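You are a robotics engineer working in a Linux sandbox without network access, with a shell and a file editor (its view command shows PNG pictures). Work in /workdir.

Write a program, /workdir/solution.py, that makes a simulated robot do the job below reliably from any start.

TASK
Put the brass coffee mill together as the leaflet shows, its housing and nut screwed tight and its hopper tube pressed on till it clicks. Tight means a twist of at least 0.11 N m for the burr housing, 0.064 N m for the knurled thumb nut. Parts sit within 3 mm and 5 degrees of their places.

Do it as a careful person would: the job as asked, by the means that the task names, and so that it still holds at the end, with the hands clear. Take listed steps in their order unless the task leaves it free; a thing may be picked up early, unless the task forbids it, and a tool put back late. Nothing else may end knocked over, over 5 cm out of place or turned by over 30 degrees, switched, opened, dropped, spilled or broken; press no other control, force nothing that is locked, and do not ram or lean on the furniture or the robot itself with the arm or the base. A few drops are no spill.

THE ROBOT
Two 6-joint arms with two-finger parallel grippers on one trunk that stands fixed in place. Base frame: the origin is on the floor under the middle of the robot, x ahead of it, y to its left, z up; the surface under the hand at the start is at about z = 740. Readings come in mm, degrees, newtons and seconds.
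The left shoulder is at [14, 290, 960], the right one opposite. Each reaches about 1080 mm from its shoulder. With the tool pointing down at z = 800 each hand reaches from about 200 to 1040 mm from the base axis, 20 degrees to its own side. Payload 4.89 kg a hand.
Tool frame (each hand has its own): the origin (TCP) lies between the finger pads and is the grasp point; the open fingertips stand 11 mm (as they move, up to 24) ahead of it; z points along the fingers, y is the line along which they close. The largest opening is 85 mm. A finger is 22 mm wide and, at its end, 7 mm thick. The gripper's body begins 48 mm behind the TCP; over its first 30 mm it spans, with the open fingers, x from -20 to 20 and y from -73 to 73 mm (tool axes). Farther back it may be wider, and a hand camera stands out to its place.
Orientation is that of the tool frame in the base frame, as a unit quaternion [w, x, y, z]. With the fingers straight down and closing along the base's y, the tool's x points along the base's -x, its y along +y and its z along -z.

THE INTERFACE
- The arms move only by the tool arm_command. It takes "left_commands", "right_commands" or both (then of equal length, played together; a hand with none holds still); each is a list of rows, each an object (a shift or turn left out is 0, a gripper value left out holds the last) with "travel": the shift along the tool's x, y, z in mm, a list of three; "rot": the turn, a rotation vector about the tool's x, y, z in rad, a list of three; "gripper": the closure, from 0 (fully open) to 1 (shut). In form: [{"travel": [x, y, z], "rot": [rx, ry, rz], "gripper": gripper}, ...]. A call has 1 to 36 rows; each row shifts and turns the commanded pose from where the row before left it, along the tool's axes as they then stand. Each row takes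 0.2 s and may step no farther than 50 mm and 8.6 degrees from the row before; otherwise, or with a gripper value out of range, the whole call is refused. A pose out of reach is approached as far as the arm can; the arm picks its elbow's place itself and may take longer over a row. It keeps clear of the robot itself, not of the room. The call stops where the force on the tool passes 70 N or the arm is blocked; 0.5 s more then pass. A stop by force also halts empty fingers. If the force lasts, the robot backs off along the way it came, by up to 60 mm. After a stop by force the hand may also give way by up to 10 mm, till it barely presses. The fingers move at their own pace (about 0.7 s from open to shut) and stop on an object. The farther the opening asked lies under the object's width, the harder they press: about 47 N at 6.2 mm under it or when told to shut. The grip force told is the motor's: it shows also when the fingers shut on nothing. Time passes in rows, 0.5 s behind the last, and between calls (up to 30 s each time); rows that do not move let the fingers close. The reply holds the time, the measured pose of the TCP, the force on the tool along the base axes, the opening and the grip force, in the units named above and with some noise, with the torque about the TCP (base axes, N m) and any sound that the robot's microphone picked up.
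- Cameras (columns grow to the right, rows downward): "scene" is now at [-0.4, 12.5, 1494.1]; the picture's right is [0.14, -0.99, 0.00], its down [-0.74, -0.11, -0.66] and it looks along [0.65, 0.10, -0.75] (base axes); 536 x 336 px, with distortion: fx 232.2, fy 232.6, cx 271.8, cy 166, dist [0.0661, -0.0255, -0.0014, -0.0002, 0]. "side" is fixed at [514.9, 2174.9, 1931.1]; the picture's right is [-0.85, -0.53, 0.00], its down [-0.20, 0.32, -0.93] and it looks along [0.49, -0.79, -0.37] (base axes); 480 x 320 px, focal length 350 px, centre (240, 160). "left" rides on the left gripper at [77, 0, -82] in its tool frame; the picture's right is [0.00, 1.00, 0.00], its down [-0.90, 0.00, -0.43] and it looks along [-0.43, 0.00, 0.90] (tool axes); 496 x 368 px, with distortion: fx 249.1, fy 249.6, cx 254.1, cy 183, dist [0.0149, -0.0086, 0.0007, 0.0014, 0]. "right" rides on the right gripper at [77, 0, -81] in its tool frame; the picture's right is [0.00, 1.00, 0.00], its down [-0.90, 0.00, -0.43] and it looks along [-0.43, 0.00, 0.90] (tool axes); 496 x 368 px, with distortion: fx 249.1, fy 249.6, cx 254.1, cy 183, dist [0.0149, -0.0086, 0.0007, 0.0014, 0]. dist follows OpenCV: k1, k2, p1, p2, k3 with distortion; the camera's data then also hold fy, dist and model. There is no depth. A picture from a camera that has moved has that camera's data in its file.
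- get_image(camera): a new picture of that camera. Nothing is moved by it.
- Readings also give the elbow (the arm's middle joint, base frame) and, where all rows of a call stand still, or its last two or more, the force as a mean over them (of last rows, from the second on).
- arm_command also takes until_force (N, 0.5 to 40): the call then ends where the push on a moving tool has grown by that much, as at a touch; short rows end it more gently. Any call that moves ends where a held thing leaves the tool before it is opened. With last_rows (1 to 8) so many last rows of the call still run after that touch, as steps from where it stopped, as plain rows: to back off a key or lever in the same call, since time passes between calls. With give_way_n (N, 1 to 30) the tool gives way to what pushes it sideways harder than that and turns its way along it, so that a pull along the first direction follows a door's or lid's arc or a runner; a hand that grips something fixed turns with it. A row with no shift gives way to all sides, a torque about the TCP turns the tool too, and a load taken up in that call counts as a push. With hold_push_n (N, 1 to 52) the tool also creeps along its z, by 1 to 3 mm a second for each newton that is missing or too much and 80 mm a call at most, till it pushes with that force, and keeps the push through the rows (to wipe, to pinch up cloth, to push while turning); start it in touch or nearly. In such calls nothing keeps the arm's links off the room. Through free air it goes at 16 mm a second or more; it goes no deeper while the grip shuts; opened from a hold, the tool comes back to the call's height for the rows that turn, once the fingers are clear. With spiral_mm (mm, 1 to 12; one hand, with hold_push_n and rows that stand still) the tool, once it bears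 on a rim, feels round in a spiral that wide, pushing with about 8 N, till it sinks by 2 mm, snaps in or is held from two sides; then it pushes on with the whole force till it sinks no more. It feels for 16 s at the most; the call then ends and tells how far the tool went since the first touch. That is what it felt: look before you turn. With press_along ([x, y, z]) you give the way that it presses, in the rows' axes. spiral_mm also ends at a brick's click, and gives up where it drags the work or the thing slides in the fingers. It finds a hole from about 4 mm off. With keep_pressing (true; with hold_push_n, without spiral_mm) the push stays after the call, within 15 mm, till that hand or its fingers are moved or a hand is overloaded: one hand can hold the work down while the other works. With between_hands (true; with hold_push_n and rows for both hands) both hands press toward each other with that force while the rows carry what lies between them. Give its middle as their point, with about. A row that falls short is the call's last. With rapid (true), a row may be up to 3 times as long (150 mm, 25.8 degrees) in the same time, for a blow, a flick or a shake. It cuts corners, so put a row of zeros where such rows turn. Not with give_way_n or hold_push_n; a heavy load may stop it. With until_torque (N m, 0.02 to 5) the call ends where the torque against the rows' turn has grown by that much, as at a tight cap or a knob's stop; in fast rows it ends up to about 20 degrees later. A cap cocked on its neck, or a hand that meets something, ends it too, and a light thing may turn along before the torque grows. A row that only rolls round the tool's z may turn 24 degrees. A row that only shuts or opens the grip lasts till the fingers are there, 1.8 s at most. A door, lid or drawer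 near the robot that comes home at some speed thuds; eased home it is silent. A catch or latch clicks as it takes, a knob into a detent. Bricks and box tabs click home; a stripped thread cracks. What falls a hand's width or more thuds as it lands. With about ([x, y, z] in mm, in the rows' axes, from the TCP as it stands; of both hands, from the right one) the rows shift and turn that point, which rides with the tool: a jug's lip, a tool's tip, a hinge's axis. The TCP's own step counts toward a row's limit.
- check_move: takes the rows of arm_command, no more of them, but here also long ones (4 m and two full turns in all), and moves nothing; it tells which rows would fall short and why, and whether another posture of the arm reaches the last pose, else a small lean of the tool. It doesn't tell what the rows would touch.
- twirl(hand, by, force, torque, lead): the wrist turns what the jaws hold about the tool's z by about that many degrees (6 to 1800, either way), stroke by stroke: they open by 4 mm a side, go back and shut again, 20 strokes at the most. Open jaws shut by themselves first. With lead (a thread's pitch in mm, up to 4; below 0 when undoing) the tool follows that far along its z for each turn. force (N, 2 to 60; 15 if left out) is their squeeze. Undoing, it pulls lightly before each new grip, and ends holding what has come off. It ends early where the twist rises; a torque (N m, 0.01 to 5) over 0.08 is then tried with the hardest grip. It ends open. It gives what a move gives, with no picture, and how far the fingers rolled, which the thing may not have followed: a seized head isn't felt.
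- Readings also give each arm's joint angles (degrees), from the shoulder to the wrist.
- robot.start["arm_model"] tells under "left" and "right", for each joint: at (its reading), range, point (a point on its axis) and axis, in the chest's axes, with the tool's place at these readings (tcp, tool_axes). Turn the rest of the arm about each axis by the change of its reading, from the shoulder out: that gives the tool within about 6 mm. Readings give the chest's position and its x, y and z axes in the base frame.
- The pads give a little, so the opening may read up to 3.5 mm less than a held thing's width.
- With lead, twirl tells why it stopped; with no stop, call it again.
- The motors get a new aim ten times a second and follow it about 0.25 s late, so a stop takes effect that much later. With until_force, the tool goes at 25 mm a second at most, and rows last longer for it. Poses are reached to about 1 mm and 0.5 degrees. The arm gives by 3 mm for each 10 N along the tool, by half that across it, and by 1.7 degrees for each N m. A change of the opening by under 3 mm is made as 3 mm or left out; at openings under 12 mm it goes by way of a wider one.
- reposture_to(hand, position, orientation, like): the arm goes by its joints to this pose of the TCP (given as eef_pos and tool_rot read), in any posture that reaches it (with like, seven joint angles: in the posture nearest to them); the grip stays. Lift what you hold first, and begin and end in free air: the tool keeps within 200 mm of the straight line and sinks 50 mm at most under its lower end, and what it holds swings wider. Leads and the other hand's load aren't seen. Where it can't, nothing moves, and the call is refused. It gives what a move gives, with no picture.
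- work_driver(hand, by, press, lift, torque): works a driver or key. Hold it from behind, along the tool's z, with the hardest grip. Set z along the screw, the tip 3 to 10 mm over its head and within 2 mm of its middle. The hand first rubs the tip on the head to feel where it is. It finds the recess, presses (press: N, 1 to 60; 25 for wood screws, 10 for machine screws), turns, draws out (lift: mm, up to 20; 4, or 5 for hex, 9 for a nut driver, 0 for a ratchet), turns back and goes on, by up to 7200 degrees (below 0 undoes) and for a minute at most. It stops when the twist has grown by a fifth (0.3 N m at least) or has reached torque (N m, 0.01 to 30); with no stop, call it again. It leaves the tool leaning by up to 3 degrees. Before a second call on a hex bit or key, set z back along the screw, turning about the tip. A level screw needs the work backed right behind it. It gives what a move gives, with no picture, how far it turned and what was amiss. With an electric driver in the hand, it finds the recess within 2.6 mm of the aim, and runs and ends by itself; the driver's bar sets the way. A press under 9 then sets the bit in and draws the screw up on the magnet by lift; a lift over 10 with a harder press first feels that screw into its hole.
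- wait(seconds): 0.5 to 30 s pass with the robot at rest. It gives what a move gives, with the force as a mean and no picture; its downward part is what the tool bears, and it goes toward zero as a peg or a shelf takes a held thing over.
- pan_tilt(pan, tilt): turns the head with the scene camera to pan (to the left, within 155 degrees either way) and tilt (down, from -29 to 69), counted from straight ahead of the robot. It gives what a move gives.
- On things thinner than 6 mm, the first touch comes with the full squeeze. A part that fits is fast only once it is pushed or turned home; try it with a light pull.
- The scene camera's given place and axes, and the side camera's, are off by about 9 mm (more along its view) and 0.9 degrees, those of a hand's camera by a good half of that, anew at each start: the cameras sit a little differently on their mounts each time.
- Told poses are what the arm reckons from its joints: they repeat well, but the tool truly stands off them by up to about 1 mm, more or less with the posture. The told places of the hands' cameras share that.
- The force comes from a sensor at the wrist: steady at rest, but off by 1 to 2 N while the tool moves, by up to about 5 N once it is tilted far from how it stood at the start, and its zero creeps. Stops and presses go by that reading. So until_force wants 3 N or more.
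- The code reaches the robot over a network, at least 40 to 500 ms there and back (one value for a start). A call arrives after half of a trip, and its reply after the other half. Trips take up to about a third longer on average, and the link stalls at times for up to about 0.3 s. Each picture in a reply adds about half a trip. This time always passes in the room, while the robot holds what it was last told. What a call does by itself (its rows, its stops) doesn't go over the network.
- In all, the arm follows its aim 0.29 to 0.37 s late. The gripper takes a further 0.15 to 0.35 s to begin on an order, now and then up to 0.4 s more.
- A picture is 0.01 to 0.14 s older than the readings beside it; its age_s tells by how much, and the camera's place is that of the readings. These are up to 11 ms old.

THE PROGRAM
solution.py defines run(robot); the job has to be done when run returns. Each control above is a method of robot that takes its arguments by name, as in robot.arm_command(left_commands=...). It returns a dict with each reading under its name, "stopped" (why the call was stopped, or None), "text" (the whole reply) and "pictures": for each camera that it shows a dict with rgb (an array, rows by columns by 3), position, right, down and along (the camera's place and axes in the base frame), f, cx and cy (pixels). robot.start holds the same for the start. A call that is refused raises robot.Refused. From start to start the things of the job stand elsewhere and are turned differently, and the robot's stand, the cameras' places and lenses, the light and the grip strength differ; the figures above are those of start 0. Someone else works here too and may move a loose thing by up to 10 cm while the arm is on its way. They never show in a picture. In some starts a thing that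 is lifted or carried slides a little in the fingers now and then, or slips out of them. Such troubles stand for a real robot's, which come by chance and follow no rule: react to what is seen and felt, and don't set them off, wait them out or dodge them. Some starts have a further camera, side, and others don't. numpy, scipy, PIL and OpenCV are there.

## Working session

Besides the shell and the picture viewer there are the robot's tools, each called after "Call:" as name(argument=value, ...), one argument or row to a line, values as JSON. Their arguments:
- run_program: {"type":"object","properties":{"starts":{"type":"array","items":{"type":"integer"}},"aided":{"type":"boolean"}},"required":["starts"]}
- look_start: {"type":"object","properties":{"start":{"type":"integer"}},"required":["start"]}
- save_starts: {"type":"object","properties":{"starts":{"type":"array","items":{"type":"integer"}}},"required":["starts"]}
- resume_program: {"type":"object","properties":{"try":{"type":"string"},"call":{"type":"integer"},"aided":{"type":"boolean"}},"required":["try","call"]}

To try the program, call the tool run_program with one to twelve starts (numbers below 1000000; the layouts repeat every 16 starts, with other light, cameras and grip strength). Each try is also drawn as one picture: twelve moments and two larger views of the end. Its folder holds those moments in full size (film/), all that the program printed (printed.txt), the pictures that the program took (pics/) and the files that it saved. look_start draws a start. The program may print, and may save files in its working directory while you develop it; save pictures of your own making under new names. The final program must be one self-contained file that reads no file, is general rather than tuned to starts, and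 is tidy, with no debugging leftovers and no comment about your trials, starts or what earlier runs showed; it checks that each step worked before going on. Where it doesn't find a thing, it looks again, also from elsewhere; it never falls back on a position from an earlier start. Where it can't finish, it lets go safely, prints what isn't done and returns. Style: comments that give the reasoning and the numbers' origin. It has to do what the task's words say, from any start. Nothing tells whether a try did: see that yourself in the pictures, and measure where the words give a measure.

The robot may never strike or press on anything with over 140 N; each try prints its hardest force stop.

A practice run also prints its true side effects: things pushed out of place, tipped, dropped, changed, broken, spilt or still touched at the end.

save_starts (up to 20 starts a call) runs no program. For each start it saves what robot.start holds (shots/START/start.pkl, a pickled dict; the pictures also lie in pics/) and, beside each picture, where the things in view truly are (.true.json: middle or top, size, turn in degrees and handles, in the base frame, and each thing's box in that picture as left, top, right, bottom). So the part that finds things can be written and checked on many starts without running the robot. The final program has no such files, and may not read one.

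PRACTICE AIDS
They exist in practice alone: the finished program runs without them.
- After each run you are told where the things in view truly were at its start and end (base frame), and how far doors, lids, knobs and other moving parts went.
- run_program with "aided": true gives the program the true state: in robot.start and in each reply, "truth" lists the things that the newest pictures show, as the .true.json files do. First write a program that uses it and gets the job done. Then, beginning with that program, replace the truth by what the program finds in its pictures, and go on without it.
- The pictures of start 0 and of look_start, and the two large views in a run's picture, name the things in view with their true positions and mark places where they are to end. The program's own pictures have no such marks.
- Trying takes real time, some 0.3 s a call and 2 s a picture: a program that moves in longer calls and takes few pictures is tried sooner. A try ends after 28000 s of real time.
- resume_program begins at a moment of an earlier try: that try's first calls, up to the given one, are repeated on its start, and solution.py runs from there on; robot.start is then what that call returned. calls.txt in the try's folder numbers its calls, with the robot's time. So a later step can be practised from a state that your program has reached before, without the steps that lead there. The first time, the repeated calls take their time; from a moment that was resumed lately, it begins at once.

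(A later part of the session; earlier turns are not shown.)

```bash
cd /workdir && cat src/p2* src/p3*
```

```text
# ------------------------------------------------------------------------------------ shapes

EDGE_SPACING = 1.5


def circle(radius, height, count):
    angles = np.linspace(0, 2 * np.pi, count, endpoint=False)
    return np.c_[radius * np.cos(angles), radius * np.sin(angles), np.full(count, height)]


def straight_edge(start, end):
    """Points along a straight edge, its corners left out, each with the edge's direction."""
    count = max(2, int(norm(end - start) / EDGE_SPACING))
    points = start + np.outer((np.arange(count) + 1) / (count + 1), end - start)
    return np.c_[points, np.tile(unit(end - start), (count, 1))]


class Turned:
    """A solid of revolution. Its outline lists (radius, height), up the outside and down the inside."""
    CELL = 0.2

    def __init__(self, outline, offset=0.0):
        self.outline, self.offset = np.array(outline, float), offset * X
        self.sides = list(zip(self.outline, np.roll(self.outline, -1, 0)))
        self.hulls = [np.vstack([circle(*low, 20), circle(*high, 20)]) + self.offset
                      for low, high in self.sides if high[1] > low[1]]
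        ways = unit(np.roll(self.outline, -1, 0) - self.outline)
        sharp = (ways * np.roll(ways, 1, 0)).sum(1) < np.cos(np.radians(25))
        rims = np.vstack([circle(r, z, max(20, int(2 * np.pi * r / EDGE_SPACING)))
                          for r, z in self.outline[sharp] if r > 0])
        self.rims = np.c_[rims + self.offset, unit(np.cross(Z, rims))]
        cells = np.round(self.outline / self.CELL).astype(np.int32)
        self.section = cv2.fillPoly(np.zeros(cells.max(0)[::-1] + 3, np.uint8), [cells], 1)
        self.section = cv2.erode(self.section, np.ones((3, 3), np.uint8)) > 0

    def edges(self, eye):
        """The rims, and the lines along which the flanks turn away from the eye."""
        eye, edges = eye - self.offset, [self.rims]
        for (r0, z0), (r1, z1) in self.sides:
            if z1 - z0 < 2:
                continue
            cosine = (r0 + (eye[2] - z0) * (r1 - r0) / (z1 - z0)) / (norm(eye[:2]) + 1e-9)
            for sign in (-1, 1) if abs(cosine) < 1 else ():
                out = direction(heading(eye) + sign * np.degrees(np.arccos(cosine)))
                edges.append(straight_edge(self.offset + r0 * out + z0 * Z, self.offset + r1 * out + z1 * Z))
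        return np.vstack(edges)

    def contains(self, points):
        column = np.round(norm((points - self.offset)[..., :2], axis=-1) / self.CELL).astype(int)
        row = np.round(points[..., 2] / self.CELL).astype(int)
        rows, columns = self.section.shape
        return (row > 0) & self.section[np.clip(row, 0, rows - 1), np.minimum(column, columns - 1)]


class Wire:
    """Bare straight edges, given as pairs of ends."""
    hulls = ()

    def __init__(self, *pairs):
        self.rims = np.vstack([straight_edge(*np.array(pair, float)) for pair in pairs])

    def edges(self, eye):
        return self.rims

    def contains(self, points):
        return np.zeros(points.shape[:-1], bool)


class Box(Wire):
    def __init__(self, x, y, z):
        corners = np.array([(a, b, c) for a in x for b in y for c in z], float)
        super().__init__(*[(a, b) for i, a in enumerate(corners) for b in corners[:i] if (a != b).sum() == 1])
        self.hulls, self.low, self.high = [corners], corners.min(0), corners.max(0)

    def contains(self, points):
        return ((points > self.low + 0.1) & (points < self.high - 0.1)).all(-1)


def sleeve(inner, outer, low, high):
    return Turned([(inner, low), (outer, low), (outer, high), (inner, high)])


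def fingertip(opening):
    """How far the fingertips stand ahead of the TCP; the linkage draws them back as they open."""
    return np.interp(opening, [0, 17, 38, 51, 68, 85], [24.2, 24.5, 23.3, 21.3, 17.1, 11.0])


def finger_shape(opening):
    """Pads, their backs and the links behind them: what the fingers hide from the camera."""
    tip, side = fingertip(opening), opening / 2
    boxes = [(11, 0, 7, 38, 0), (8, 7, 14, 42, 4), (14, 1, 22, 75, 39), (19, 22, 60, 75, 52)]
    return [Box((-half, half), (sign * (side + inner), sign * (side + outer)), (tip - back, tip - front))
            for half, inner, outer, back, front in boxes for sign in (-1, 1)]


# The edges of the wide open pads that the camera sees against the table (tool frame).
PAD_EDGES = [Wire(*[np.array(pair) * [1, sign, 1] for sign in (-1, 1) for pair in (
    [(10.3, 43, 8.5), (10.3, 48.5, 8.5)], [(-11, 42.6, -25), (-11, 42.6, 4)],
    [(-6, 42.6, 10.8), (6, 42.6, 10.8)], [(11, 49, 0), (11, 49, 6)])])]

# The parts' sizes were measured by triangulation in close pictures.
KNOB_REACH = 68.5
SQUARE_HOLE = [(3.3 * a, 3.3 * b, 14) for a, b in ((1, 1), (-1, 1), (-1, -1), (1, -1), (1, 1))]
SHAPES = {
    "cup": [Turned([(0, 0), (33, 0), (33, 3), (25.4, 6.9), (25.5, 45), (22.6, 45), (22.6, 2), (0, 2)])],
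    "housing": [Turned([(17, 0), (22.3, 0), (22.3, 8), (25.2, 8), (25.5, 25), (22.5, 25), (22.5, 33),
                        (20.4, 33), (20.4, 19), (17, 19)]),
                Turned([(3.3, 3), (6.5, 3), (6.5, 15), (4.3, 15)])],
    "spindle": [Turned([(0, 0), (3, 1), (3, 14), (14.2, 14), (7.5, 36), (4.4, 36), (4.4, 112), (0, 112)]),
                Box((-3.1, 3.1), (-3.1, 3.1), (112, 123)),
                Turned([(0, 123), (2.9, 123), (2.9, 135), (2.1, 136), (0, 136)])],
    "ring": [Turned([(15.5, 0), (20, 0), (19.9, 24), (10.8, 24)])],
    "tube": [sleeve(22.9, 25.5, 0, 75), sleeve(4.8, 9.3, 59.5, 65.5)],
    "lid": [Turned([(19, 0), (22, 0), (22, 6), (25.5, 6), (25.5, 14), (16, 18.5), (4.7, 21), (4.7, 15), (19, 10)])],
    "crank": [Box((-8, 8), (-8, 8), (0, 14)), Wire(*zip(SQUARE_HOLE, SQUARE_HOLE[1:])),
              Box((8, 76), (-6, 6), (0, 3)),
              Turned([(0, 3), (7, 3), (9.5, 12), (9.5, 27), (6, 32), (0, 32)], KNOB_REACH)],
    "nut": [Turned([(4, 0), (9.7, 0), (9.7, 13), (3, 13), (3, 4)])],
    "block": [Box((-35, 35), (-35, 35), (0, 19))],
}
# The height of each part's underside in the finished mill, in the leaflet's order.
SEAT = {"cup": 0, "housing": 36, "spindle": 39, "ring": 55, "tube": 61, "lid": 130, "crank": 151, "nut": 165}
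BODY = ("cup", "housing", "ring", "tube", "lid")
SHAPES.update({"mill up to the " + top: [Turned(solid.outline + [0, SEAT[name]])
                                         for name in BODY[:BODY.index(top) + 1] for solid in SHAPES[name]]
               for top in BODY[1:]})


def cloud(shape):
    """Points some 8 mm apart all over a shape, for judging clearances."""
    hulls = [hull for solid in shape for hull in solid.hulls]
    points = np.vstack([np.linspace(hull, np.roll(hull, by, 0), 12).reshape(-1, 3)
                        for hull in hulls for by in (1, 2, len(hull) // 2)])
    return points[np.unique(points // 8, axis=0, return_index=True)[1]]


CLOUD = {name: cloud(shape) for name, shape in SHAPES.items()}
CORNERS = {name: np.vstack([hull for solid in shape for hull in solid.hulls]) for name, shape in SHAPES.items()}
MIDDLE = {name: (corners.min(0) + corners.max(0)) / 2 for name, corners in CORNERS.items()}
HEIGHT = {name: corners[:, 2].max() for name, corners in CORNERS.items()}
STUFF = {**dict.fromkeys(SHAPES, "brass"), "spindle": "steel", "ring": "steel", "crank": "steel", "block": "wood"}


# ------------------------------------------------------------------------------ edge fitting

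# How far a fit may shift (mm) and turn (degrees) a part that rests on the table.
ON_TABLE = (3, 3, 0.5, 0, 0, 5)
SEEN = 0.36    # a fit's support is 0.5 to 0.9 on the part itself, 0.1 on bare table, 0.3 amid other parts


def sample(image, pixels):
    """The image's values at an array of (column, row) pairs."""
    flat = pixels.reshape(len(pixels), -1, 2).astype(np.float32)
    values = cv2.remap(image, flat, None, cv2.INTER_LINEAR)
    return values.reshape(pixels.shape[:-1] + image.shape[2:])


class View:
    """A picture of a hand camera, with all that is needed to measure in it."""

    def __init__(self, picture, mount, tool, opening):
        self.rgb = np.asarray(picture["rgb"], np.float32)
        axes = np.array([picture["right"], picture["down"], picture["along"]]).T
        self.told = pose(picture["position"], Rotation.from_matrix(axes).as_matrix())
        self.mount, self.tool = mount, tool
        self.fingers = (finger_shape(opening), tool)
        self.focal = np.array([picture["f"], picture.get("fy", picture["f"])])
        self.centre = np.array([picture["cx"], picture["cy"]])
        self.distortion = np.array(picture.get("dist", np.zeros(5)), float)

    @property
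    def pose(self):
        return self.told @ self.mount

    def project(self, points):
        local = placed(inv(self.pose), points)
        ideal = local[..., :2] / np.maximum(local[..., 2:], 0.1 * norm(local, axis=-1, keepdims=True))
        x, y = np.moveaxis(ideal, -1, 0)
        k1, k2, p1, p2, k3 = self.distortion
        r2 = x * x + y * y
        gain = 1 + r2 * (k1 + r2 * (k2 + r2 * k3))
        bent = np.stack([x * gain + 2 * p1 * x * y + p2 * (r2 + 2 * x * x),
                         y * gain + p1 * (r2 + 2 * y * y) + 2 * p2 * x * y], -1)
        # Beyond the picture's corners the distortion formula would fold back into the picture.
        return np.where(r2[..., None] < 2.2, bent, ideal) * self.focal + self.centre

    def on_level(self, pixel, height):
        """The point at that height which is seen at the pixel."""
        ideal = cv2.undistortPoints(((pixel - self.centre) / self.focal).reshape(1, 1, 2), np.eye(3), self.distortion)
        ray = self.pose[:3, :3] @ np.append(ideal, 1)
        return self.pose[:3, 3] + ray * (height - self.pose[2, 3]) / min(ray[2], -1e-3)

    def shows(self, pixels, margin=2):
        return ((pixels >= margin) & (pixels <= np.array(self.rgb.shape[1::-1]) - 1 - margin)).all(-1)

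    @cached_property
    def colours(self):
        return colour_masks(self)

    @cached_property
    def slopes(self):
        """Products of the colour gradients (xx, xy, yy), in units of the picture's own grain."""
        smooth = cv2.GaussianBlur(self.rgb, (0, 0), 0.7)
        dx, dy = cv2.Scharr(smooth, -1, 1, 0), cv2.Scharr(smooth, -1, 0, 1)
        products = np.dstack([(dx * dx).sum(2), (dx * dy).sum(2), (dy * dy).sum(2)])
        return products / max(np.median(products[..., 0] + products[..., 2]), 48.0 ** 2)

    def slope(self, pixels, normals):
        """How steeply the colour changes across each normal; pixels has a row of places per normal."""
        nx, ny = normals[:, :1], normals[:, 1:]
        xx, xy, yy = np.moveaxis(sample(self.slopes, pixels), -1, 0)
        return np.sqrt(np.maximum(xx * nx * nx + 2 * xy * nx * ny + yy * ny * ny, 0))

    def edge_at(self, pixels, normals):
        """From 0 to 1: how clearly an edge with these normals runs through the pixels."""
        clear = self.slope(pixels, normals) - 1.5 * self.slope(pixels, normals[:, ::-1] * [1, -1])
        return np.maximum(clear, 0) / (np.maximum(clear, 0) + 3)


class Contour:
    """The edges of a shape at a pose, as far as they can be seen in a view."""

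    def __init__(self, view, shape, frame, others=(), bare=False):
        self.view = view
        eye = view.pose[:3, 3]
        self.edges = np.vstack([solid.edges(placed(inv(frame), eye)) for solid in shape])
        # An edge that is seen nearly end on keeps fewer of its points, as it has fewer pixels.
        lengths = norm(np.cross(self.edges[:, 3:], unit(self.edges[:, :3] - placed(inv(frame), eye))), axis=1)
        self.edges = self.edges[np.diff(np.cumsum(lengths) // 1, prepend=0) > 0]
        points = placed(frame, self.edges[:, :3])
        steps = np.r_[0.7, np.arange(1.5, 40, 1.5), np.arange(40, 160, 3.0)]
        sight = points[:, None] + unit(eye - points)[:, None] * steps[:, None]
        seen = view.shows(view.project(points), 5)
        for solids, where in [] if bare else [(shape, frame), view.fingers, *others]:
            for solid in solids:
                seen[seen] = ~solid.contains(placed(inv(where), sight[seen])).any(1)
        self.edges = self.edges[seen & (seen.sum() >= 8)]    # fewer points than that tell nothing
        self.put(frame)

    def __len__(self):
        return len(self.edges)

    def put(self, frame):
        """Sets pixels and normals, and pull: pixels along the normal per mm of each base axis."""
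        self.points = placed(frame, self.edges[:, :3])
        self.pixels = self.view.project(self.points)
        per_mm = np.stack([self.view.project(self.points + axis) - self.pixels for axis in (X, Y, Z)], -1)
        along = np.einsum("nij,nj->ni", per_mm, self.edges[:, 3:] @ frame[:3, :3].T)
        self.normals = unit(along[:, ::-1] * [1, -1])
        self.pull = np.einsum("ni,nij->nj", self.normals, per_mm)
        self.per_mm = per_mm

    def support(self, shifts=np.zeros((1, 3))):
        """For each shift of the shape, the share of its edges that the picture bears out."""
        if not len(self):
            return np.zeros(len(shifts))
        pixels = self.pixels[:, None] + np.einsum("nij,sj->nsi", self.per_mm, shifts)
        return self.view.edge_at(pixels, self.normals).mean(0)

    def gaps(self, reach):
        """Pixels along each normal to the picture's nearest strong edge, and a weight for each."""
        steps = np.arange(-reach - 1, reach + 1.1, 0.5)
        places = self.pixels[:, None] + self.normals[:, None] * steps[:, None]
        slope = self.view.slope(places, self.normals)
        before, peak, after = slope[:, :-4], slope[:, 2:-2], slope[:, 4:]
        merit = peak * np.exp(-(steps[2:-2] / reach) ** 2) * ((peak >= slope[:, 1:-3]) & (peak >= slope[:, 3:-1]))
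        best = np.arange(len(places)), merit.argmax(1)
        bend = np.maximum(2 * peak[best] - before[best] - after[best], 1e-3)
        gaps = steps[2:-2][best[1]] + np.clip((after[best] - before[best]) / (2 * bend), -0.5, 0.5)
        clear = self.view.edge_at(places[:, 2:-2][best][:, None], self.normals)[:, 0]
        return gaps, clear ** 2 * (merit[best] > 0) / (1 + (3 * gaps / reach) ** 2) ** 2

    def closeness(self):
        """Like support, but sharp enough to tell poses apart that differ by a pixel."""
        return self.gaps(3)[1].mean() if len(self) else 0

    def motion(self, centre):
        """Pixels along the normals per mm of shift and per degree of turn about a centre."""
        return np.c_[self.pull, np.radians(np.cross(self.points - centre, self.pull))]


def stepped(frame, step):
    return shifted(turned(frame, step[3:], frame[:3, 3]), step[:3])


def refine(contours, frame, play, reaches=(3, 3, 2, 2, 1.5, 1.5)):
    """Moves a pose till its contours lie on the pictures' edges. The rows of play are the shifts
    and turns (mm, degrees) by which the pose may well be wrong; it is held in all other ways."""
    play = np.atleast_2d(np.diag(play) if np.ndim(play) == 1 else play)
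    contours = list(filter(len, contours))
    used = np.zeros(len(play))
    for reach in reaches:
        normal, right = np.eye(len(play)), -used
        for contour in contours:
            contour.put(frame)
            gaps, weights = contour.gaps(reach)
            motion = contour.motion(frame[:3, 3]) @ play.T
            normal = normal + motion.T @ (motion * weights[:, None])
            right = right + motion.T @ (gaps * weights)
        step = np.linalg.solve(normal, right)
        used += step
        frame = stepped(frame, step @ play)
    for contour in contours:
        contour.put(frame)
    return frame


def grid(one, other, reach, step):
    """Shifts along two axes, out to a reach."""
    span = np.arange(-round(reach / step), round(reach / step) + 1) * step
    pairs = np.array([(a, b) for a in span for b in span if np.hypot(a, b) <= reach + 1e-6])
    return pairs @ [one, other]


def fit(view, shape, guess, reach, play, others=(), axes=(X, Y)):
    """The pose within reach of a guess that the picture bears out best, and its contour."""
    pixel = norm(guess[:3, 3] - view.pose[:3, 3]) / view.focal[0]
    shifts = grid(*axes, reach, max(pixel, reach / 20))
    guess = shifted(guess, shifts[Contour(view, shape, guess, others).support(shifts).argmax()])
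    contour = Contour(view, shape, guess, others)
    return refine([contour], guess, play), contour


def locate(view, shape, guesses, *arguments, **options):
    """The best fit from any of several guesses, and its support."""
    fits = [fit(view, shape, guess, *arguments, **options) for guess in guesses]
    frame, contour = max(fits, key=lambda pair: pair[1].closeness())
    return frame, contour.support()[0]


def calibrate(views, parts):
    """Corrects the mounting of the camera that took these views, with open jaws. The fingertips
    fix where it sits; parts (name: pose) that it saw from several places fix where it points."""
    mount = views[0].mount
    bodies = [(None, [Contour(view, PAD_EDGES, view.tool, bare=True) for view in views])]
    for name, frame in parts.items():
        bodies.append((frame, [Contour(view, SHAPES[name], frame) for view in views]))
    play = np.r_[[5.0] * 3, [0.5 if parts else 0.05] * 3, np.tile([10, 10, 0.5, 0, 0, 5], len(parts))]
    used = np.zeros(len(play))
    for reach in (3, 3, 3, 2, 2, 2, 1.5, 1.5):
        normal, right = np.eye(len(play)), -used
        for index, (frame, contours) in enumerate(bodies):
            for contour in filter(len, contours):
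                contour.put(frame if index else contour.view.tool)
                gaps, weights = contour.gaps(reach)
                camera = contour.view.pose
                motion = np.zeros((len(gaps), len(play)))
                if index:
                    motion[:, 6 * index:6 * index + 6] = contour.motion(frame[:3, 3])
                else:
                    weights /= len(views)    # the fingers show the same thing in every view
                motion[:, :6] = -contour.motion(camera[:3, 3]) @ np.kron(np.eye(2), camera[:3, :3])
                motion *= play
                normal = normal + motion.T @ (motion * weights[:, None])
                right = right + motion.T @ (gaps * weights)
        step = np.linalg.solve(normal, right)
        used += step
        steps = (step * play).reshape(-1, 6)
        mount[:] = mount @ pose(steps[0, :3], turn(steps[0, 3:]))
        bodies[1:] = [(stepped(frame, step), contours) for (frame, contours), step in zip(bodies[1:], steps[1:])]


def calibrate_roughly(views):
    """A first correction of the mounting, which may be off by 20 mm, from the fingertips alone."""
    mount, shifts, trials = views[0].mount, grid(X, Y, 13, 0.6), []
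    for depth in np.arange(-27, 27.1, 1.5):
        mount[:] = pose(depth * Z)
        support = sum(Contour(view, PAD_EDGES, view.tool, bare=True).support(shifts @ view.pose[:3, :3].T)
                      for view in views)
        trials.append((support.max(), depth * Z - shifts[support.argmax()]))
    mount[:] = pose(max(trials, key=first)[1])
    calibrate(views, {})


# ------------------------------------------------------------------- finding parts by colour

def colour_masks(view):
    """Where the picture shows table, brass, wood, steel and dark things. Hues are taken relative
    to the table's, the greenest large surface, so the light and the camera's cast drop out."""
    smooth = cv2.GaussianBlur(view.rgb, (0, 0), 0.9) + 8
    light = smooth[..., 1]
    red, yellow = np.log(smooth[..., 0] / light), np.log(light / smooth[..., 2])
    lit = light > 0.5 * np.percentile(light, 70)
    table = lit & (red <= np.percentile(red[lit], 15))
    for _ in range(3):
        red, yellow = red - np.median(red[table]), yellow - np.median(yellow[table])
        table = lit & (abs(red) < 0.07) & (abs(yellow) < 0.12)
    near = cv2.GaussianBlur(np.dstack([light * table, table]), (0, 0), 20)
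    shade = light * (near[..., 1] + 1e-4) / (near[..., 0] + 1e-4 * np.median(light[table]))
    brass = ((yellow > 0.35) & (yellow > 0.9 * red)) | ((shade > 1.25) & (yellow > 0.06))
    wood = (red > 0.36) & ~brass
    steel = (yellow < -0.09) & (red - yellow > 0.2) & (shade > 0.4) & ~wood
    return {"table": table, "brass": brass, "wood": wood, "steel": steel, "dark": (shade < 0.55) & ~brass}


def silhouette(view, shape, frame, window=np.s_[0:, 0:]):
    """Where a shape covers the picture, or a window of it."""
    mask = np.zeros(view.rgb[window].shape[:2], np.uint8)
    for hull in (hull for solid in shape for hull in solid.hulls):
        pixels = view.project(placed(frame, hull)) - [window[1].start, window[0].start]
        cv2.fillConvexPoly(mask, cv2.convexHull(np.round(8 * pixels).astype(np.int32)), 1, shift=3)
    return mask > 0


def knob_tint(view, frame):
    """How much redder a crank is where its wooden knob belongs than at its hub."""
    ends = np.array([circle(5, 7, 12), circle(5, 18, 12) + KNOB_REACH * X])
    red, _, blue = sample(view.rgb, view.project(placed(frame, ends))).mean(1).T + 4
    return red[1] / blue[1] - red[0] / blue[0]


class Blob:
    """A patch of foreign colour, with its holes filled."""

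    def __init__(self, view, border):
        self.view = view
        left, top, width, height = cv2.boundingRect(border)
        margin = max(width, height)
        self.corner = np.maximum([left - margin, top - margin], 0)
        self.window = np.s_[self.corner[1]:top + height + margin, self.corner[0]:left + width + margin]
        mask = cv2.fillPoly(np.zeros(view.rgb[self.window].shape[:2], np.uint8), [border - self.corner], 1)
        around = cv2.dilate(mask, np.ones((13, 13), np.uint8)) > cv2.dilate(mask, np.ones((7, 7), np.uint8))
        self.mask = mask > 0
        self.middle = np.argwhere(self.mask).mean(0)[::-1] + self.corner
        self.share = {stuff: found[self.window][self.mask].mean() for stuff, found in view.colours.items()}
        self.stuff = max(("brass", "wood", "steel"), key=self.share.get)
        self.on_table = view.colours["table"][self.window][around].mean() > 0.35

    def outline(self, name, frame):
        return silhouette(self.view, SHAPES[name], frame, self.window)

    def match(self, name, rotation):
        """How well the part, resting on the table like that, covers the blob (0 to 1), and where."""
        frame = resting(name, rotation, (0, 0))
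        middle = placed(frame, MIDDLE[name])
        target = self.view.on_level(self.middle, middle[2])
        frame = shifted(frame, target - middle)
        drawn = np.argwhere(self.outline(name, frame))
        if len(drawn):
            frame = shifted(frame, target - self.view.on_level(drawn.mean(0)[::-1] + self.corner, middle[2]))
        drawn = self.outline(name, frame)
        cover = (drawn & self.mask).sum() / (drawn | self.mask).sum()
        # Lid and housing have nearly one outline, but the housing shows steel and table inside.
        if name in ("lid", "housing") and (self.share["brass"] > 0.88) != (name == "lid"):
            cover -= 0.25
        if name == "crank" and knob_tint(self.view, frame) < 0:
            cover -= 0.25
        return cover, frame


def blobs_in(view):
    """The blobs on the table that neither the picture's border nor a finger cuts off."""
    masks = view.colours
    fingers = silhouette(view, *view.fingers)
    # What is thinner than 5 pixels is a seam of the table, unless it is bright steel: the spindle's shaft.
    for stuffs, least in (("brass", "wood"), 5), (("steel", "dark", "wood"), 5), (("steel",), 2):
        mask = np.any([masks[stuff] for stuff in stuffs], 0).astype(np.uint8)
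        mask = cv2.morphologyEx(mask, cv2.MORPH_CLOSE, np.ones((3, 3), np.uint8))
        mask = cv2.morphologyEx(mask, cv2.MORPH_OPEN, cv2.getStructuringElement(cv2.MORPH_ELLIPSE, (least, least)))
        for border in cv2.findContours(mask, cv2.RETR_EXTERNAL, cv2.CHAIN_APPROX_SIMPLE)[0]:
            columns, rows = border[:, 0].T
            if 40 < cv2.contourArea(border) < 20000 and view.shows(border).all() and not fingers[rows, columns].any():
                blob = Blob(view, border)
                if blob.on_table:
                    yield blob


def resting(name, rotation, place):
    """The pose of a part that lies on the table, turned like that, with its middle over a place."""
    middle = rotation @ MIDDLE[name]
    return pose([place[0] - middle[0], place[1] - middle[1], TABLE - (CORNERS[name] @ rotation[2]).min()], rotation)


def resting_turns(name, fallen):
    """The ways a part may lie: as it was laid out, or in any way if it has fallen."""
    yaws = [turn(yaw * Z) for yaw in range(0, 360, 15)]
    if name == "block":
        return yaws[:6]
    if name == "crank":
        return [yaw @ turn(roll * X) for roll in ((0, -90, 90) if fallen else (0,)) for yaw in yaws]
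    side = turn({"cup": 100, "spindle": 95}.get(name, 90) * Y)    # a wide foot tips the axis down
    lying = [yaw @ side for yaw in yaws]
    if name == "spindle":
        return lying
    if fallen and name in SEAT:
        return [np.eye(3), turn(180 * X)] + lying
    return lying + [np.eye(3)] if name == "tube" else [np.eye(3)]


def variants(name, frame, fallen):
    """Poses that a blob's outline can hardly tell apart: a little turned, or end for end."""
    middle = placed(frame, MIDDLE[name])
    lying = abs(tilt(frame) - 90) < 45
    yaws = [-5, 0, 5] if lying or name in ("crank", "block") else [0]
    turns = [turn(yaw * Z) for yaw in yaws]
    if fallen and name in ("housing", "ring", "tube", "lid", "nut"):
        turns += [turn(180 * (Z if lying else X)) @ rotation for rotation in turns]
    return [resting(name, rotation @ frame[:3, :3], middle) for rotation in turns]


def engraving(view, frame):
    """How much more of the engraved band shows on a tube's upper half, where it belongs, than on
    its lower half (-1 to 1)."""
    facing = heading(placed(inv(frame), view.pose[:3, 3]))
    flank = np.array([25.5 * direction(facing + angle) for angle in range(-45, 46, 3)])
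    roughness = []
    for start in (43, 16):    # the band spans 45 to 57 mm of the tube's 75
        points = flank[:, None] + np.outer(np.arange(start, start + 16.1, 1), Z)
        light = np.log(sample(view.rgb, view.project(placed(frame, points))).sum(2) + 20)
        roughness.append(abs(2 * light[:, 2:-2] - light[:, 4:] - light[:, :-4]).mean())
    return (roughness[0] - roughness[1]) / (sum(roughness) + 1e-6)


def judge(views, name, guesses, known):
    """The best of some guessed poses, and its support in the three nearest views that show it."""
    shape, others = SHAPES[name], [(SHAPES[other], frame) for other, frame in known.items()]
    clear = [view for view in views if view.shows(view.project(placed(guesses[0], CORNERS[name]))).all()
             and not (silhouette(view, shape, guesses[0]) & silhouette(view, *view.fingers)).any()]
    clear.sort(key=lambda view: norm(view.pose[:3, 3] - guesses[0][:3, 3]))
    if not clear:
        return guesses[0], -np.inf
    fits = max(([fit(view, shape, guess, 10, ON_TABLE, others) for view in clear[:3]] for guess in guesses),
               key=lambda fits: sum(contour.closeness() for _, contour in fits))
    frame = fits[0][0]
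    if name == "tube" and sum(engraving(contour.view, where) for where, contour in fits) < -0.3:
        frame = turned(frame, 180 * frame[:3, 0], placed(frame, MIDDLE[name]))
    return frame, np.mean([contour.support() for _, contour in fits])


def detect(views, names, known, fallen=False):
    """Rough poses of the named parts on the table, away from the known ones (name: pose).
    Each blob suggests poses, and the edges judge them."""
    blobs = [blob for view in views for blob in blobs_in(view)
             if all((blob.outline(*part) & blob.mask).sum() < 0.5 * blob.mask.sum() for part in known.items())]
    claims = []
    for name in names:
        matches = [max((blob.match(name, rotation) for rotation in resting_turns(name, fallen)), key=first)
                   for blob in blobs if blob.stuff == STUFF[name]]
        places = []
        for cover, frame in sorted(matches, key=first, reverse=True):
            place = placed(frame, MIDDLE[name])
            if cover > 0.45 and all(norm(place - other) > 15 for other in places):
                places.append(place)
                frame, support = judge(views, name, variants(name, frame, fallen), known)
                claims.append((cover + support, name, frame))
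    found = {}
    for merit, name, frame in sorted(claims, key=first, reverse=True):
        gaps = [norm(placed(frame, MIDDLE[name]) - placed(where, MIDDLE[other])) for other, where in found.items()]
        if merit > 0.9 and name not in found and min(gaps, default=np.inf) > 30:
            found[name] = frame
            if name == "block":    # the upright spindle makes no blob of its own
                frame, support = judge(views, "spindle", [shifted(frame, 5 * Z)], {**known, **found})
                if support > SEEN:
                    found["spindle"] = frame
    return found


def map_table(views):
    """Points along the top of whatever may stand behind the visible table (the leaflet there is
    265 mm high), and places on it that are at least 60 mm from its border."""
    cells = np.stack(np.meshgrid(np.arange(300, 1300, 10.0), np.arange(-900, 901, 10.0), TABLE, indexing="ij"), -1)[:, :, 0]
    votes = 0
    for view in views:
        vote = (view.colours["table"] - 0.4) * ~silhouette(view, *view.fingers)
        votes += sample(cv2.blur(vote, (9, 9)), view.project(cells))
    free = cv2.morphologyEx((votes > 0).astype(np.uint8), cv2.MORPH_OPEN, np.ones((3, 3), np.uint8))
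    free = cv2.morphologyEx(free, cv2.MORPH_CLOSE, np.ones((11, 11), np.uint8))    # over the parts themselves
    border = cv2.dilate(free, np.ones((3, 3), np.uint8)) > free
    behind = np.cumsum(free, 0) > 15
    return cells[border & behind] + 265 * Z, cells[cv2.distanceTransform(free, cv2.DIST_L2, 5) > 6]
```

```bash
cd /workdir && cat src/p4*
```

```text
# -------------------------------------------------------------------------------------- arms

FULL_OPENING = 85.2
# Link sizes, read off robot.start["arm_model"].
SHOULDER = np.array([60.0, 420.0, 960.0])
UPPER_ARM, FOREARM, ARM_OFFSET, WRIST_LINK, HAND_LENGTH = 425.0, 392.0, 134.0, 100.0, 242.0
# The joints' ranges, less a margin that also keeps off the stretched elbow and the straight wrist.
JOINT_LOW = np.array([-100, -60, 16, -50, 18, -170])
JOINT_HIGH = np.array([100, 100, 150, 260, 162, 170])
ROW_TIME = 0.2
ROWS_PER_CALL = 36
GIVE = np.array([0.15, 0.15, 0.42])    # mm per N, measured with the tool pointing down

# A part in the fingers: its pose in the tool frame and its width between the pads.
Load = namedtuple("Load", "name frame width")


def stretch(place):
    """How far the farther shoulder is from a place."""
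    return np.hypot(place[0] - SHOULDER[0], abs(place[1]) + SHOULDER[1])


def hand_balls(opening):
    """Balls (x, y, z, radius) in the tool frame that wrap the gripper and its camera."""
    tip, side = fingertip(opening), opening / 2
    finger = [(x, side + 3.5, tip - back, 6.5) for x in (-5.5, 5.5) for back in (5, 15)]
    finger += [(0, side + 7, tip - 31, 13), (0, side + 13, tip - 50, 17), (0, 30 + side / 2, -50, 24)]
    body = [(0, 0, -68, 22), (0, 0, -105, 42), (0, 0, -150, 44), (0, 0, -195, 46),
            (-38, 0, -97, 25), (50, 0, -95, 16), (77, 0, -86, 21)]
    return np.array(finger + [(x, -y, z, r) for x, y, z, r in finger] + body)


class Arm:
    """One arm: its kinematics, its readings and the rows that move it."""

    def __init__(self, robot, readings, name):
        self.robot, self.readings, self.name = robot, readings, name
        self.side = 1 if name == "left" else -1
        self.shoulder = SHOULDER * [1, self.side, 1]
        self.aim = self.pose      # rows add to the commanded pose, so that is kept track of
        self.mount = np.eye(4)    # the camera's true pose in the frame of its told one
        self.home = pose([430, self.side * 560, 1060], attitude(0, 0))    # out of the other arm's way
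        self.station = self.aim   # where it waits while the other arm works
        self.load = None
        self.stopped, self.heard = None, ""

    @property
    def pose(self):
        w, x, y, z = self.readings[self.name + "_tool_rot"]
        return pose(self.readings[self.name + "_eef_pos"], Rotation.from_quat([x, y, z, w]).as_matrix())

    @property
    def opening(self):
        return self.readings[self.name + "_grip_width"]

    @property
    def force(self):
        return np.array(self.readings.get(self.name + "_mean force", self.readings[self.name + "_wrist_force"]))

    @property
    def roll(self):
        """The wrist's last joint, counted in the sense of a turn about the tool's z."""
        return -self.side * self.readings[self.name + "_joint angles"][6]

    def posture(self, tool):
        """The six joint angles for a tool pose and balls along the links, or None if out of range."""
        wrist = tool[:3, 3] - HAND_LENGTH * tool[:3, 2] - self.shoulder
        if norm(wrist[:2]) < 2 * ARM_OFFSET:
            return None
        swing = np.arctan2(wrist[1], wrist[0]) + self.side * np.arcsin(ARM_OFFSET / norm(wrist[:2]))
        out = np.array([np.cos(swing), np.sin(swing), 0])
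        across = np.array([-out[1], out[0], 0])
        link = unit(np.cross(tool[:3, 2], across))
        knuckle = wrist - WRIST_LINK * link
        cosine = (knuckle @ out) ** 2 + knuckle[2] ** 2 - UPPER_ARM ** 2 - FOREARM ** 2
        cosine /= 2 * UPPER_ARM * FOREARM
        if abs(cosine) > 1:
            return None
        bend = np.arccos(cosine)
        lean = np.arctan2(knuckle @ out, knuckle[2]) - np.arctan2(FOREARM * np.sin(bend), UPPER_ARM + FOREARM * cosine)
        back = -self.side * tool[:3, 2]
        joints = np.degrees([-self.side * swing, lean, bend, lean + bend + np.arctan2(link[2], link @ out),
                             np.arccos(np.clip(back @ across, -1, 1)),
                             np.arctan2(np.cross(-link, tool[:3, 0]) @ back, -link @ tool[:3, 0])])
        if (joints < JOINT_LOW).any() or (joints > JOINT_HIGH).any():
            return None
        elbow = UPPER_ARM * (np.sin(lean) * out + np.cos(lean) * Z)
        corner = knuckle - (knuckle @ across) * across
        centres = np.vstack([np.linspace(elbow, corner, 6), np.linspace(corner, knuckle, 3)[1:],
                             np.linspace(knuckle, wrist, 3)[1:]]) + self.shoulder
        return joints, np.c_[centres, np.full(len(centres), 57.0)]

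    def balls(self, tool, opening):
        """Balls in the base frame that wrap hand and arm, or None if the pose is out of range."""
        posture = self.posture(tool)
        if posture is None:
            return None
        hand = hand_balls(opening)
        return np.vstack([np.c_[placed(tool, hand[:, :3]), hand[:, 3]], posture[1]])

    def call(self, control, **arguments):
        try:
            reply = getattr(self.robot, control)(**arguments)
        except self.robot.Refused as refusal:
            self.aim = self.pose
            raise Trouble(f"the {self.name} arm refuses a move ({refusal})") from refusal
        self.readings.update(reply)
        self.stopped = reply["stopped"]
        self.heard += str(reply.get("heard") or "")
        if self.stopped:    # the robot then goes on from where the tool is
            self.aim = self.pose

    def row_to(self, goal):
        """One row. The robot rounds rows to 0.1 mm, so the aim is advanced by the rounded row."""
        step = inv(self.aim) @ goal
        travel, rot = np.round(step[:3, 3], 1), np.round(np.radians(turn_of(step)), 3)
        if abs(rot[2]) > np.radians(8.3):    # only a pure roll may be that fast
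            rot[:2] = 0
        self.aim = self.aim @ pose(travel, turn(np.degrees(rot)))
        return {"travel": travel.tolist(), "rot": rot.tolist()}

    def move(self, *goals, speed=150.0, roll_speed=115.0, opening=None, rest=0, **options):
        """Straight lines through the goals; returns whether the call ran to its end."""
        rows = []
        for goal in goals:
            start = self.aim
            swing = turn_of(inv(start) @ goal)
            way = norm(goal[:3, 3] - start[:3, 3])
            rolls = norm(swing[:2]) < 0.3 and way < 0.02 * abs(swing[2])
            time = max(way / speed, norm(swing) / (roll_speed if rolls else 40.0))    # rows of 24 or 8.6 degrees
            count = int(np.ceil(time / ROW_TIME - 1e-3))
            rows += [self.row_to(between(start, goal, (k + 1) / count)) for k in range(count)]
        rows += [{} for _ in range(rest if rows else max(rest, 1))]
        if opening is not None:
            rows[0]["gripper"] = float(np.clip(1 - opening / FULL_OPENING, 0, 1))
        for done in range(0, len(rows), ROWS_PER_CALL):
            self.call("arm_command", **{self.name + "_commands": rows[done:done + ROWS_PER_CALL]}, **options)
            self.check_load()
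            if self.stopped:
                return False
        return True

    def rise(self, height, **options):
        return self.move(shifted(self.aim, height * Z), **options)

    def jaws(self, opening):
        self.move(opening=opening)

    def spin(self, angle, lead=0.0, **options):
        """Rolls the tool about its own z, advancing by lead per turn."""
        steps = np.linspace(0, angle, int(abs(angle) / 92) + 2)[1:]
        return self.move(*[self.aim @ pose(lead * step / 360 * Z, turn(step * Z)) for step in steps], **options)

    def centre(self, point, place):
        """Brings a point (tool frame) over a place. The arm only stops at whole
        millimetres, so the last fraction is made up by leaning the hand, by a degree at most."""
        for _ in range(3):
            lever = self.pose[:3, :3] @ point
            miss = (place - placed(self.pose, point)) * [1, 1, 0]
            if abs(miss).max() > 0.6:
                self.move(shifted(self.aim, np.round(miss)))
            elif norm(miss) > 0.2 and lever[2] < -20:
                lean = np.degrees(np.cross(lever[2] * Z, miss)) / lever[2] ** 2
                self.move(turned(self.aim, lean, self.aim[:3, 3]))

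    def bear(self, push, zero):
        """Bears down with that force and no sideways load; zero is the force read out of touch."""
        for _ in range(3):
            miss = push * Z - (self.force - zero)
            if norm(miss) > 2.5:
                self.move(shifted(self.aim, -GIVE * miss), speed=25, rest=2)

    def ease(self):
        """Takes back a push, so that the hand does not spring down when it lets go."""
        bent = self.pose[2, 3] - self.aim[2, 3]
        if bent > 0.7:
            self.rise(bent, speed=40)

    @property
    def held(self):
        """The pose of the part in the fingers."""
        return self.pose @ self.load.frame

    def check_load(self):
        if self.load and not -3.6 < self.opening - self.load.width < 2:    # the pads give by up to 3.5 mm
            name, self.load = self.load.name, None
            raise Missing(name, "is not in the fingers")

    def release(self, width):
        self.load = None
        self.ease()
        self.jaws(width + 16)

    def look(self):
        picture = self.robot.get_image(camera=self.name)["pictures"][self.name]
        return View(picture, self.mount, self.pose, self.opening)
```

```bash
cd /workdir && cat src/p5*
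```

```text
# ---------------------------------------------------------------------- handling loose parts

PLUMB = -40.0    # at this pitch the camera is straight over the pads' lowest corners
YAWS = range(-180, 180, 15)
# The width between the pads, and the height on the part down to which they reach: as low as the
# table and the mill allow, so that a part may slide a little and still be held.
GRIPS = {"cup": (51, 14), "housing": (51, 8), "spindle": (8.8, 72), "ring": (40, 6.5),
         "tube": (51, 42), "lid": (51, 3.5), "crank": (16, 2.5), "nut": (19.5, 2.5)}
# From these places (x, y, yaw of the left hand, mirrored for the right) the cameras cover all
# of the table that the arms reach.
SURVEY = np.array([(600, 430, 0), (800, 430, -80), (780, 100, 0), (600, 60, 0)])
SURVEY_OFFSETS = [(0, 0, 0), (-50, -70, -20), (-90, 60, 20)]
SURVEY_HEIGHT = TABLE + 300
HANDY = np.array([640, 0, TABLE])    # here both arms work at about three quarters of their reach


def grasp(point, yaw, pitch, width):
    """The tool pose that has the lowest parts of the pads on either side of a point."""
    rotation = attitude(yaw, pitch)
    return pose(point - rotation @ [11 * np.sign(pitch), 0, fingertip(width)], rotation)


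def holds(name, frame, pitches, by_knob=False):
    """Tool poses that grip a part as it lies, each with the load that it gives."""
    width, low = (19, 12) if by_knob else GRIPS[name]
    axis = by_knob * KNOB_REACH * X
    yaws = heading(frame[:3, 0]) + np.array([0, 180]) if name == "crank" and not by_knob else YAWS
    point = placed(frame, axis + low * Z)
    if tilt(frame) > 45:
        point = placed(frame, axis + MIDDLE[name][2] * Z) - 14 * Z    # its axis crosses the whole pad
        point[2] = max(point[2], TABLE + 3)
        yaws = heading(frame[:3, 2]) + np.array([0, 180]) if tilt(frame) < 135 else YAWS
    tools = [grasp(point, yaw, pitch, width) for yaw in yaws for pitch in pitches]
    return [(tool, Load(name, inv(tool) @ frame, width)) for tool in tools]


def righted(frame, load):
    """How a part is turned once the hand that holds it slantwise has swung down and on, by 90 degrees."""
    return turn(90 * unit(np.cross((frame @ inv(load.frame))[:3, 2], -Z))) @ frame[:3, :3]


def useful_holds(name, frame):
    """For an upright part the holds with the camera straight over it, else those that right it."""
    if tilt(frame) < 45:
        return holds(name, frame, [PLUMB])
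    return [(tool, load) for tool, load in holds(name, frame, (-45, 35, 45), by_knob=name == "crank")
            if tilt(righted(frame, load)) < tilt(frame) - 45]


def gap(balls, points):
    """The least gap between balls and things that count as solid from their points down."""
    apart = np.hypot(cdist(balls[:, :2], points[:, :2]), np.maximum(balls[:, 2:3] - points[:, 2], 0))
    return (apart - balls[:, 3:]).min(initial=np.inf)


def sweep(start, goal, winding, stride):
    """Poses one row apart from start to goal, with extra whole turns (winding) about the vertical."""
    swing = wrapped(yaw_of(goal) - yaw_of(start)) + winding
    unturned = turned(goal, -swing * Z, goal[:3, 3])
    angle = np.hypot(swing, norm(turn_of(inv(start) @ unturned)))
    shares = np.linspace(0, 1, int(max(norm(goal[:3, 3] - start[:3, 3]) / stride, angle / 7.8)) + 2)
    poses = [between(start, unturned, share) for share in shares]
    return [turned(frame, share * swing * Z, frame[:3, 3]) for frame, share in zip(poses, shares)]


class Parts(dict):
    """The poses of the things that are in no hand, by name."""

    def __missing__(self, name):
        raise Missing(name, "has not been found yet")


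class Bench:
    """Knows where things lie on the table, and moves hands and parts about among them."""

    def __init__(self, robot):
        readings = dict(robot.start)
        self.arms = [Arm(robot, readings, name) for name in ("left", "right")]
        self.parts = Parts()
        self.walls = np.zeros((0, 3))    # tops of what may stand behind the free table
        self.spots = np.zeros((0, 3))    # places well inside the free table
        self.dazzled = set()             # arms whose pictures are washed out
        self.offsets = {arm: cycle(SURVEY_OFFSETS) for arm in self.arms}

    def other(self, arm):
        return self.arms[arm is self.arms[0]]

    # Planning

    def room(self, arm, tool, opening, load=None, touching=()):
        """The least gap round an arm and its load; fingers and load may touch the named things."""
        balls = arm.balls(tool, opening)
        if balls is None:
            return -np.inf
        bulk = balls[balls[:, 3] > 20]
        if load:
            balls = np.vstack([balls, np.insert(placed(tool @ load.frame, CLOUD[load.name]), 3, 5.0, axis=1)])
        over_table = balls if load else balls[balls[:, 3] > 15]    # empty fingers may go right down
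        gaps = [gap(balls, self.walls), (over_table[:, 2] - over_table[:, 3]).min() - TABLE]
        waiting = self.other(arm).balls(self.other(arm).station, self.other(arm).opening)
        if waiting is not None:
            gaps.append((cdist(balls[:, :3], waiting[:, :3]) - balls[:, 3:] - waiting[:, 3]).min())
        for name, frame in self.parts.items():
            gaps.append(gap(bulk if name in touching else balls, placed(frame, CLOUD[name])))
        return min(gaps)

    def merit(self, arm, tools, opening, load=None, touching=()):
        """How well some poses suit an arm, by the room round it and in its joints; 0 if they don't."""
        room, ease = 15, 40
        for tool in tools:
            room = min(room, self.room(arm, tool, opening, load, touching))
            if room < 4:
                return 0
            joints = arm.posture(tool)[0]
            ease = min(ease, *(joints - JOINT_LOW), *(JOINT_HIGH - joints))
        way = abs(-arm.side * joints[5] - arm.roll) / 100 + norm(tools[0][:3, 3] - arm.aim[:3, 3]) / 200
        return (10 + room + ease / 3 - way) * (0.1 if arm in self.dazzled else 1)

    def travel(self, arm, goal, opening=None):
        """Goes up, across as low as there is room, and down to the goal. A load is not raised to
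        a higher goal before it is there, as it would have further to fall."""
        other = self.other(arm)
        if norm(other.aim[:3, 3] - other.station[:3, 3]) > 30:
            self.travel(other, other.station)
        speed = 130 if arm.load else 220
        widest = max(arm.opening, opening or 0)
        low, high = sorted((arm.aim[2, 3], goal[2, 3]))
        under, over = np.arange(low, high, 30), np.arange(high, max(high, 1100) + 1, 30)
        # If the hand cannot turn on the direct way, it turns pointing down, nearer to the shoulder.
        for nearer, height, winding in product((0, 0.1, 0.25), np.r_[under, over] if arm.load else np.r_[over, under],
                                               (0, 360, -360)):
            inner = ends = [at_height(end, height) if arm.posture(at_height(end, height)) else end
                            for end in (arm.aim, goal)]
            if nearer:
                inner = [pose(end[:3, 3] + nearer * (arm.shoulder - end[:3, 3]) * [1, 1, 0], attitude(yaw_of(end), 0))
                         for end in ends]
            legs = (ends[0], inner[0], 0), (*inner, winding), (inner[1], ends[1], 0)
            path = [tool for leg in legs for tool in sweep(*leg, speed * ROW_TIME)]
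            # Start and goal may be tight places; away from them the margin grows to 15 mm.
            margins = np.minimum(2 + cdist(np.array(path)[:, :3, 3], np.array(ends)[:, :3, 3]).min(1) / 4, 15)
            if all(map(arm.posture, path)) and all(self.room(arm, tool, widest, arm.load) > margin
                                                   for tool, margin in zip(path, margins)):
                arm.move(*path, goal, speed=speed, opening=opening, rest=1)
                if norm(arm.pose[:3, 3] - goal[:3, 3]) > 5:
                    raise Trouble(f"the {arm.name} arm was stopped on its way")
                return
        raise Trouble(f"there is no free way for the {arm.name} arm")

    def park(self):
        """Takes both arms home, first the one that is at work while the other waits."""
        waiting, working = sorted(self.arms, key=lambda arm: norm(arm.aim[:3, 3] - arm.station[:3, 3]))
        waiting.station = waiting.aim
        for arm in working, waiting:
            self.travel(arm, arm.home)
            arm.station = arm.home

    # Looking

    def overview(self, arm, places):
        views = []
        for x, y, yaw in places:
            tool = pose([x, y, SURVEY_HEIGHT], attitude(yaw, 0))
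            if self.room(arm, tool, FULL_OPENING) > 14:
                self.travel(arm, tool, None if arm.load else FULL_OPENING)
                views.append(arm.look())
        return views

    def survey(self, arm):
        """Pictures of the arm's half of the table, taken from other places each time."""
        return self.overview(arm, (SURVEY + next(self.offsets[arm])) * [1, arm.side, arm.side])

    def side_views(self, point, count, distance=190):
        """Up to so many pictures of a point from the side, from headings that lie well apart."""
        sight = np.array([77 - 0.2 * distance, 0, distance - 82])    # amid what the fingers leave clear
        tools = [pose(point, attitude(yaw, 40)) @ pose(-sight) for yaw in YAWS]
        rated = [(self.merit(arm, [tool], arm.opening), arm, tool) for arm in self.arms if not arm.load for tool in tools]
        views = []
        for merit, arm, tool in sorted(rated, key=first, reverse=True):
            if merit and len(views) < count and all(abs(tool[:3, 1] @ view.tool[:3, 1]) < 0.75 for view in views):
                with suppress(Trouble):
                    self.travel(arm, tool)
                    views.append(arm.look())
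        if not views:
            raise Trouble("no hand can get a look from the side")
        return views

    def explore(self):
        """Looks over the whole table: finds the parts, corrects the cameras and maps the free space."""
        self.park()
        views = {arm: self.survey(arm) for arm in self.arms}
        glare = {arm: np.mean([view.rgb.min(2) > 250 for view in views[arm]]) for arm in self.arms}
        self.dazzled = {arm for arm in self.arms if glare[arm] > max(0.04, glare[self.other(arm)])}
        for arm in self.arms:
            calibrate_roughly(views[arm])
        clear = [view for arm in self.arms if arm not in self.dazzled for view in views[arm]]
        self.parts = Parts(detect(clear, [*SEAT, "block"], {}))
        for arm in self.arms:
            calibrate(views[arm], self.parts)
        self.walls, self.spots = map_table(clear)
        for name in SEAT:
            if name not in self.parts:
                self.find(name, HANDY)

    def find(self, name, near):
        """Looks for a thing round a place, then all over the table."""
        names = [name, "block"] if name == "spindle" else [name]
        known = {other: frame for other, frame in self.parts.items() if other not in names}
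        arms = sorted(self.arms, key=lambda arm: (arm in self.dazzled, bool(arm.load), norm(arm.pose[:3, 3] - near)))
        # The clear part of the picture is centred some 30 mm beyond the hand; 790 is its reach up there.
        shoulder = arms[0].shoulder
        way = (near - 30 * X - shoulder) * [1, 1, 0]
        x, y, _ = shoulder + way * min(1, 790 / norm(way))
        views = self.overview(arms[0], [(x, y - 40, 0), (x - 40, y + 40, 0)])
        for arm in [None] + arms:
            views += self.survey(arm) if arm else []
            found = detect(views, names, known, fallen=True)
            if name in found:
                self.parts.update(found)    # how it lies is only sure from nearby
                views = self.side_views(placed(found[name], MIDDLE[name]), 2)
                self.parts.update(detect(views, names, known, fallen=True))
                return
        raise Trouble(f"the {name} is nowhere to be seen")

    def hiding(self, name):
        """The things that may hide some of the named one."""
        return [(SHAPES[other], frame) for other, frame in self.parts.items() if other != name] + [
            (SHAPES[arm.load.name], arm.held) for arm in self.arms if arm.load and arm.load.name != name]

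    def spot(self, view, name, reach):
        """Measures a thing where it is expected."""
        frame = self.parts[name]
        # Standing on its pin, the spindle may lean by 3 degrees.
        leans = grid(X, Y, 3, 1.5) if name == "spindle" and tilt(frame) < 45 else [np.zeros(3)]
        guesses = [turned(frame, lean, frame[:3, 3]) for lean in leans]
        frame, support = locate(view, SHAPES[name], guesses, reach, ON_TABLE, self.hiding(name))
        if support < SEEN:
            raise Missing(name, "is not where it was")
        self.parts[name] = frame

    # Taking and putting down

    def hover(self, tool, load):
        """The pose over a hold from which the fingertips (up to 27 mm below the TCP) clear the part."""
        top = placed(tool @ load.frame, CORNERS[load.name])[:, 2].max()
        return at_height(tool, top + 47)

    def ranked(self, choices, touching=()):
        """The possible ones among some holds, the best first, as (arm, load)."""
        rated = [(self.merit(arm, [tool, self.hover(tool, load)], load.width + 28, None, touching), arm, load)
                 for arm in self.arms for tool, load in choices]
        return [(arm, load) for merit, arm, load in sorted(rated, key=first, reverse=True) if merit]

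    def reach_for(self, arm, load):
        """Brings the open fingers round a part. It is measured from above, and once more between
        the fingers, since it may be moved up to the last moment."""
        def tool():
            return self.parts[load.name] @ inv(load.frame)

        self.travel(arm, self.hover(tool(), load), load.width + 28)
        self.spot(arm.look(), load.name, 12)
        arm.move(self.hover(tool(), load))
        free = arm.move(tool(), speed=25, until_force=6)
        self.spot(arm.look(), load.name, 4)
        if not free:
            raise Trouble(f"the fingers met something on their way to the {load.name}")
        if norm(tool()[:3, 3] - arm.pose[:3, 3]) > 1:
            arm.move(tool())

    def take(self, arm, load):
        self.reach_for(arm, load)
        arm.jaws(0)
        frame = inv(arm.pose) @ self.parts.pop(load.name)
        frame[1, 3] = load.frame[1, 3]    # the jaws centre what they close on
        arm.load = load._replace(frame=frame)
        arm.check_load()
        arm.rise(25, speed=60)

    def free_spots(self, name):
        """Places with room for a hand all round, the handiest first."""
        spots = self.spots
        for other, frame in self.parts.items():
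            if other != name:    # what stands tall has to clear the hand's camera as well
                margin = 115 if placed(frame, CORNERS[other])[:, 2].max() > TABLE + 100 else 62
                spots = spots[cdist(spots[:, :2], placed(frame, CLOUD[other])[:, :2]).min(1) > margin]
        return sorted(spots, key=lambda spot: norm(spot - HANDY))

    def resting_tool(self, arm, load, rotation):
        """A tool pose that sets the load down on a free spot, turned like that but at a heading
        that lets the work go on."""
        rotation = levelled(rotation) if tilt(rotation) < 45 else rotation
        for spot in self.free_spots(load.name)[:300:15]:
            frames = [resting(load.name, turn(yaw * Z) @ rotation, spot) for yaw in YAWS]
            rated = [(self.merit(arm, [tool, self.hover(tool, load)], load.width + 16, None, [load.name]), tool)
                     for tool in frames @ inv(load.frame)]
            for merit, tool in sorted(rated, key=first, reverse=True):
                if merit and self.ranked(useful_holds(load.name, tool @ load.frame), [load.name]):
                    return tool
        return None

    def put_down(self, arm, tool):
        name = arm.load.name
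        self.travel(arm, shifted(tool, 40 * Z))    # it may have slid that far down in the fingers
        if arm.rise(-50, speed=15, until_force=4):
            self.spots = self.spots[norm(self.spots - arm.held[:3, 3], axis=1) > 60]
            raise Trouble(f"there is no table under the {name}")
        self.parts[name] = resting(name, (tool @ arm.load.frame)[:3, :3], placed(arm.held, MIDDLE[name]))
        arm.release(arm.load.width)
        self.spot(arm.look(), name, 8)

    def unload(self, arm):
        """Puts down what a hand holds: upright, but the spindle on its side."""
        name, rotations = arm.load.name, [np.eye(3), arm.held[:3, :3]]
        if name == "spindle":
            rotations = [max((attitude(0, pitch) @ arm.load.frame[:3, :3] for pitch in (-45, 45)), key=tilt)]
        for rotation in rotations:
            tool = self.resting_tool(arm, arm.load, rotation)
            if tool is not None:
                return self.put_down(arm, tool)
        raise Trouble(f"there is no room to put the {name} down")

    def leave(self):
        """Empties the hands and takes them clear of the work."""
        for arm in self.arms:
            with suppress(Trouble):
                if arm.load:
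                    self.unload(arm)
        try:
            self.park()
        except Trouble:
            for arm in self.arms:
                arm.rise(80, speed=25, until_force=10)

    def shift(self, name):
        """Moves a part to a handy spot. One that is not upright gets a quarter turn towards that,
        if a hand can come at it from the right side where it lies."""
        frame = self.parts[name]
        plans = [(arm, load, righted(frame, load)) for arm, load in self.ranked(useful_holds(name, frame))
                 if tilt(frame) > 45]
        plans += [(arm, load, frame[:3, :3])
                  for arm, load in self.ranked(holds(name, frame, (-40, -20, 0, 20, 40), by_knob=name == "crank"))]
        for arm, load, rotation in plans:
            tool = self.resting_tool(arm, load, rotation)
            if tool is not None:
                self.take(arm, load)
                self.put_down(arm, tool)
                return
        raise Trouble(f"no hand can take the {name} where it lies")
```

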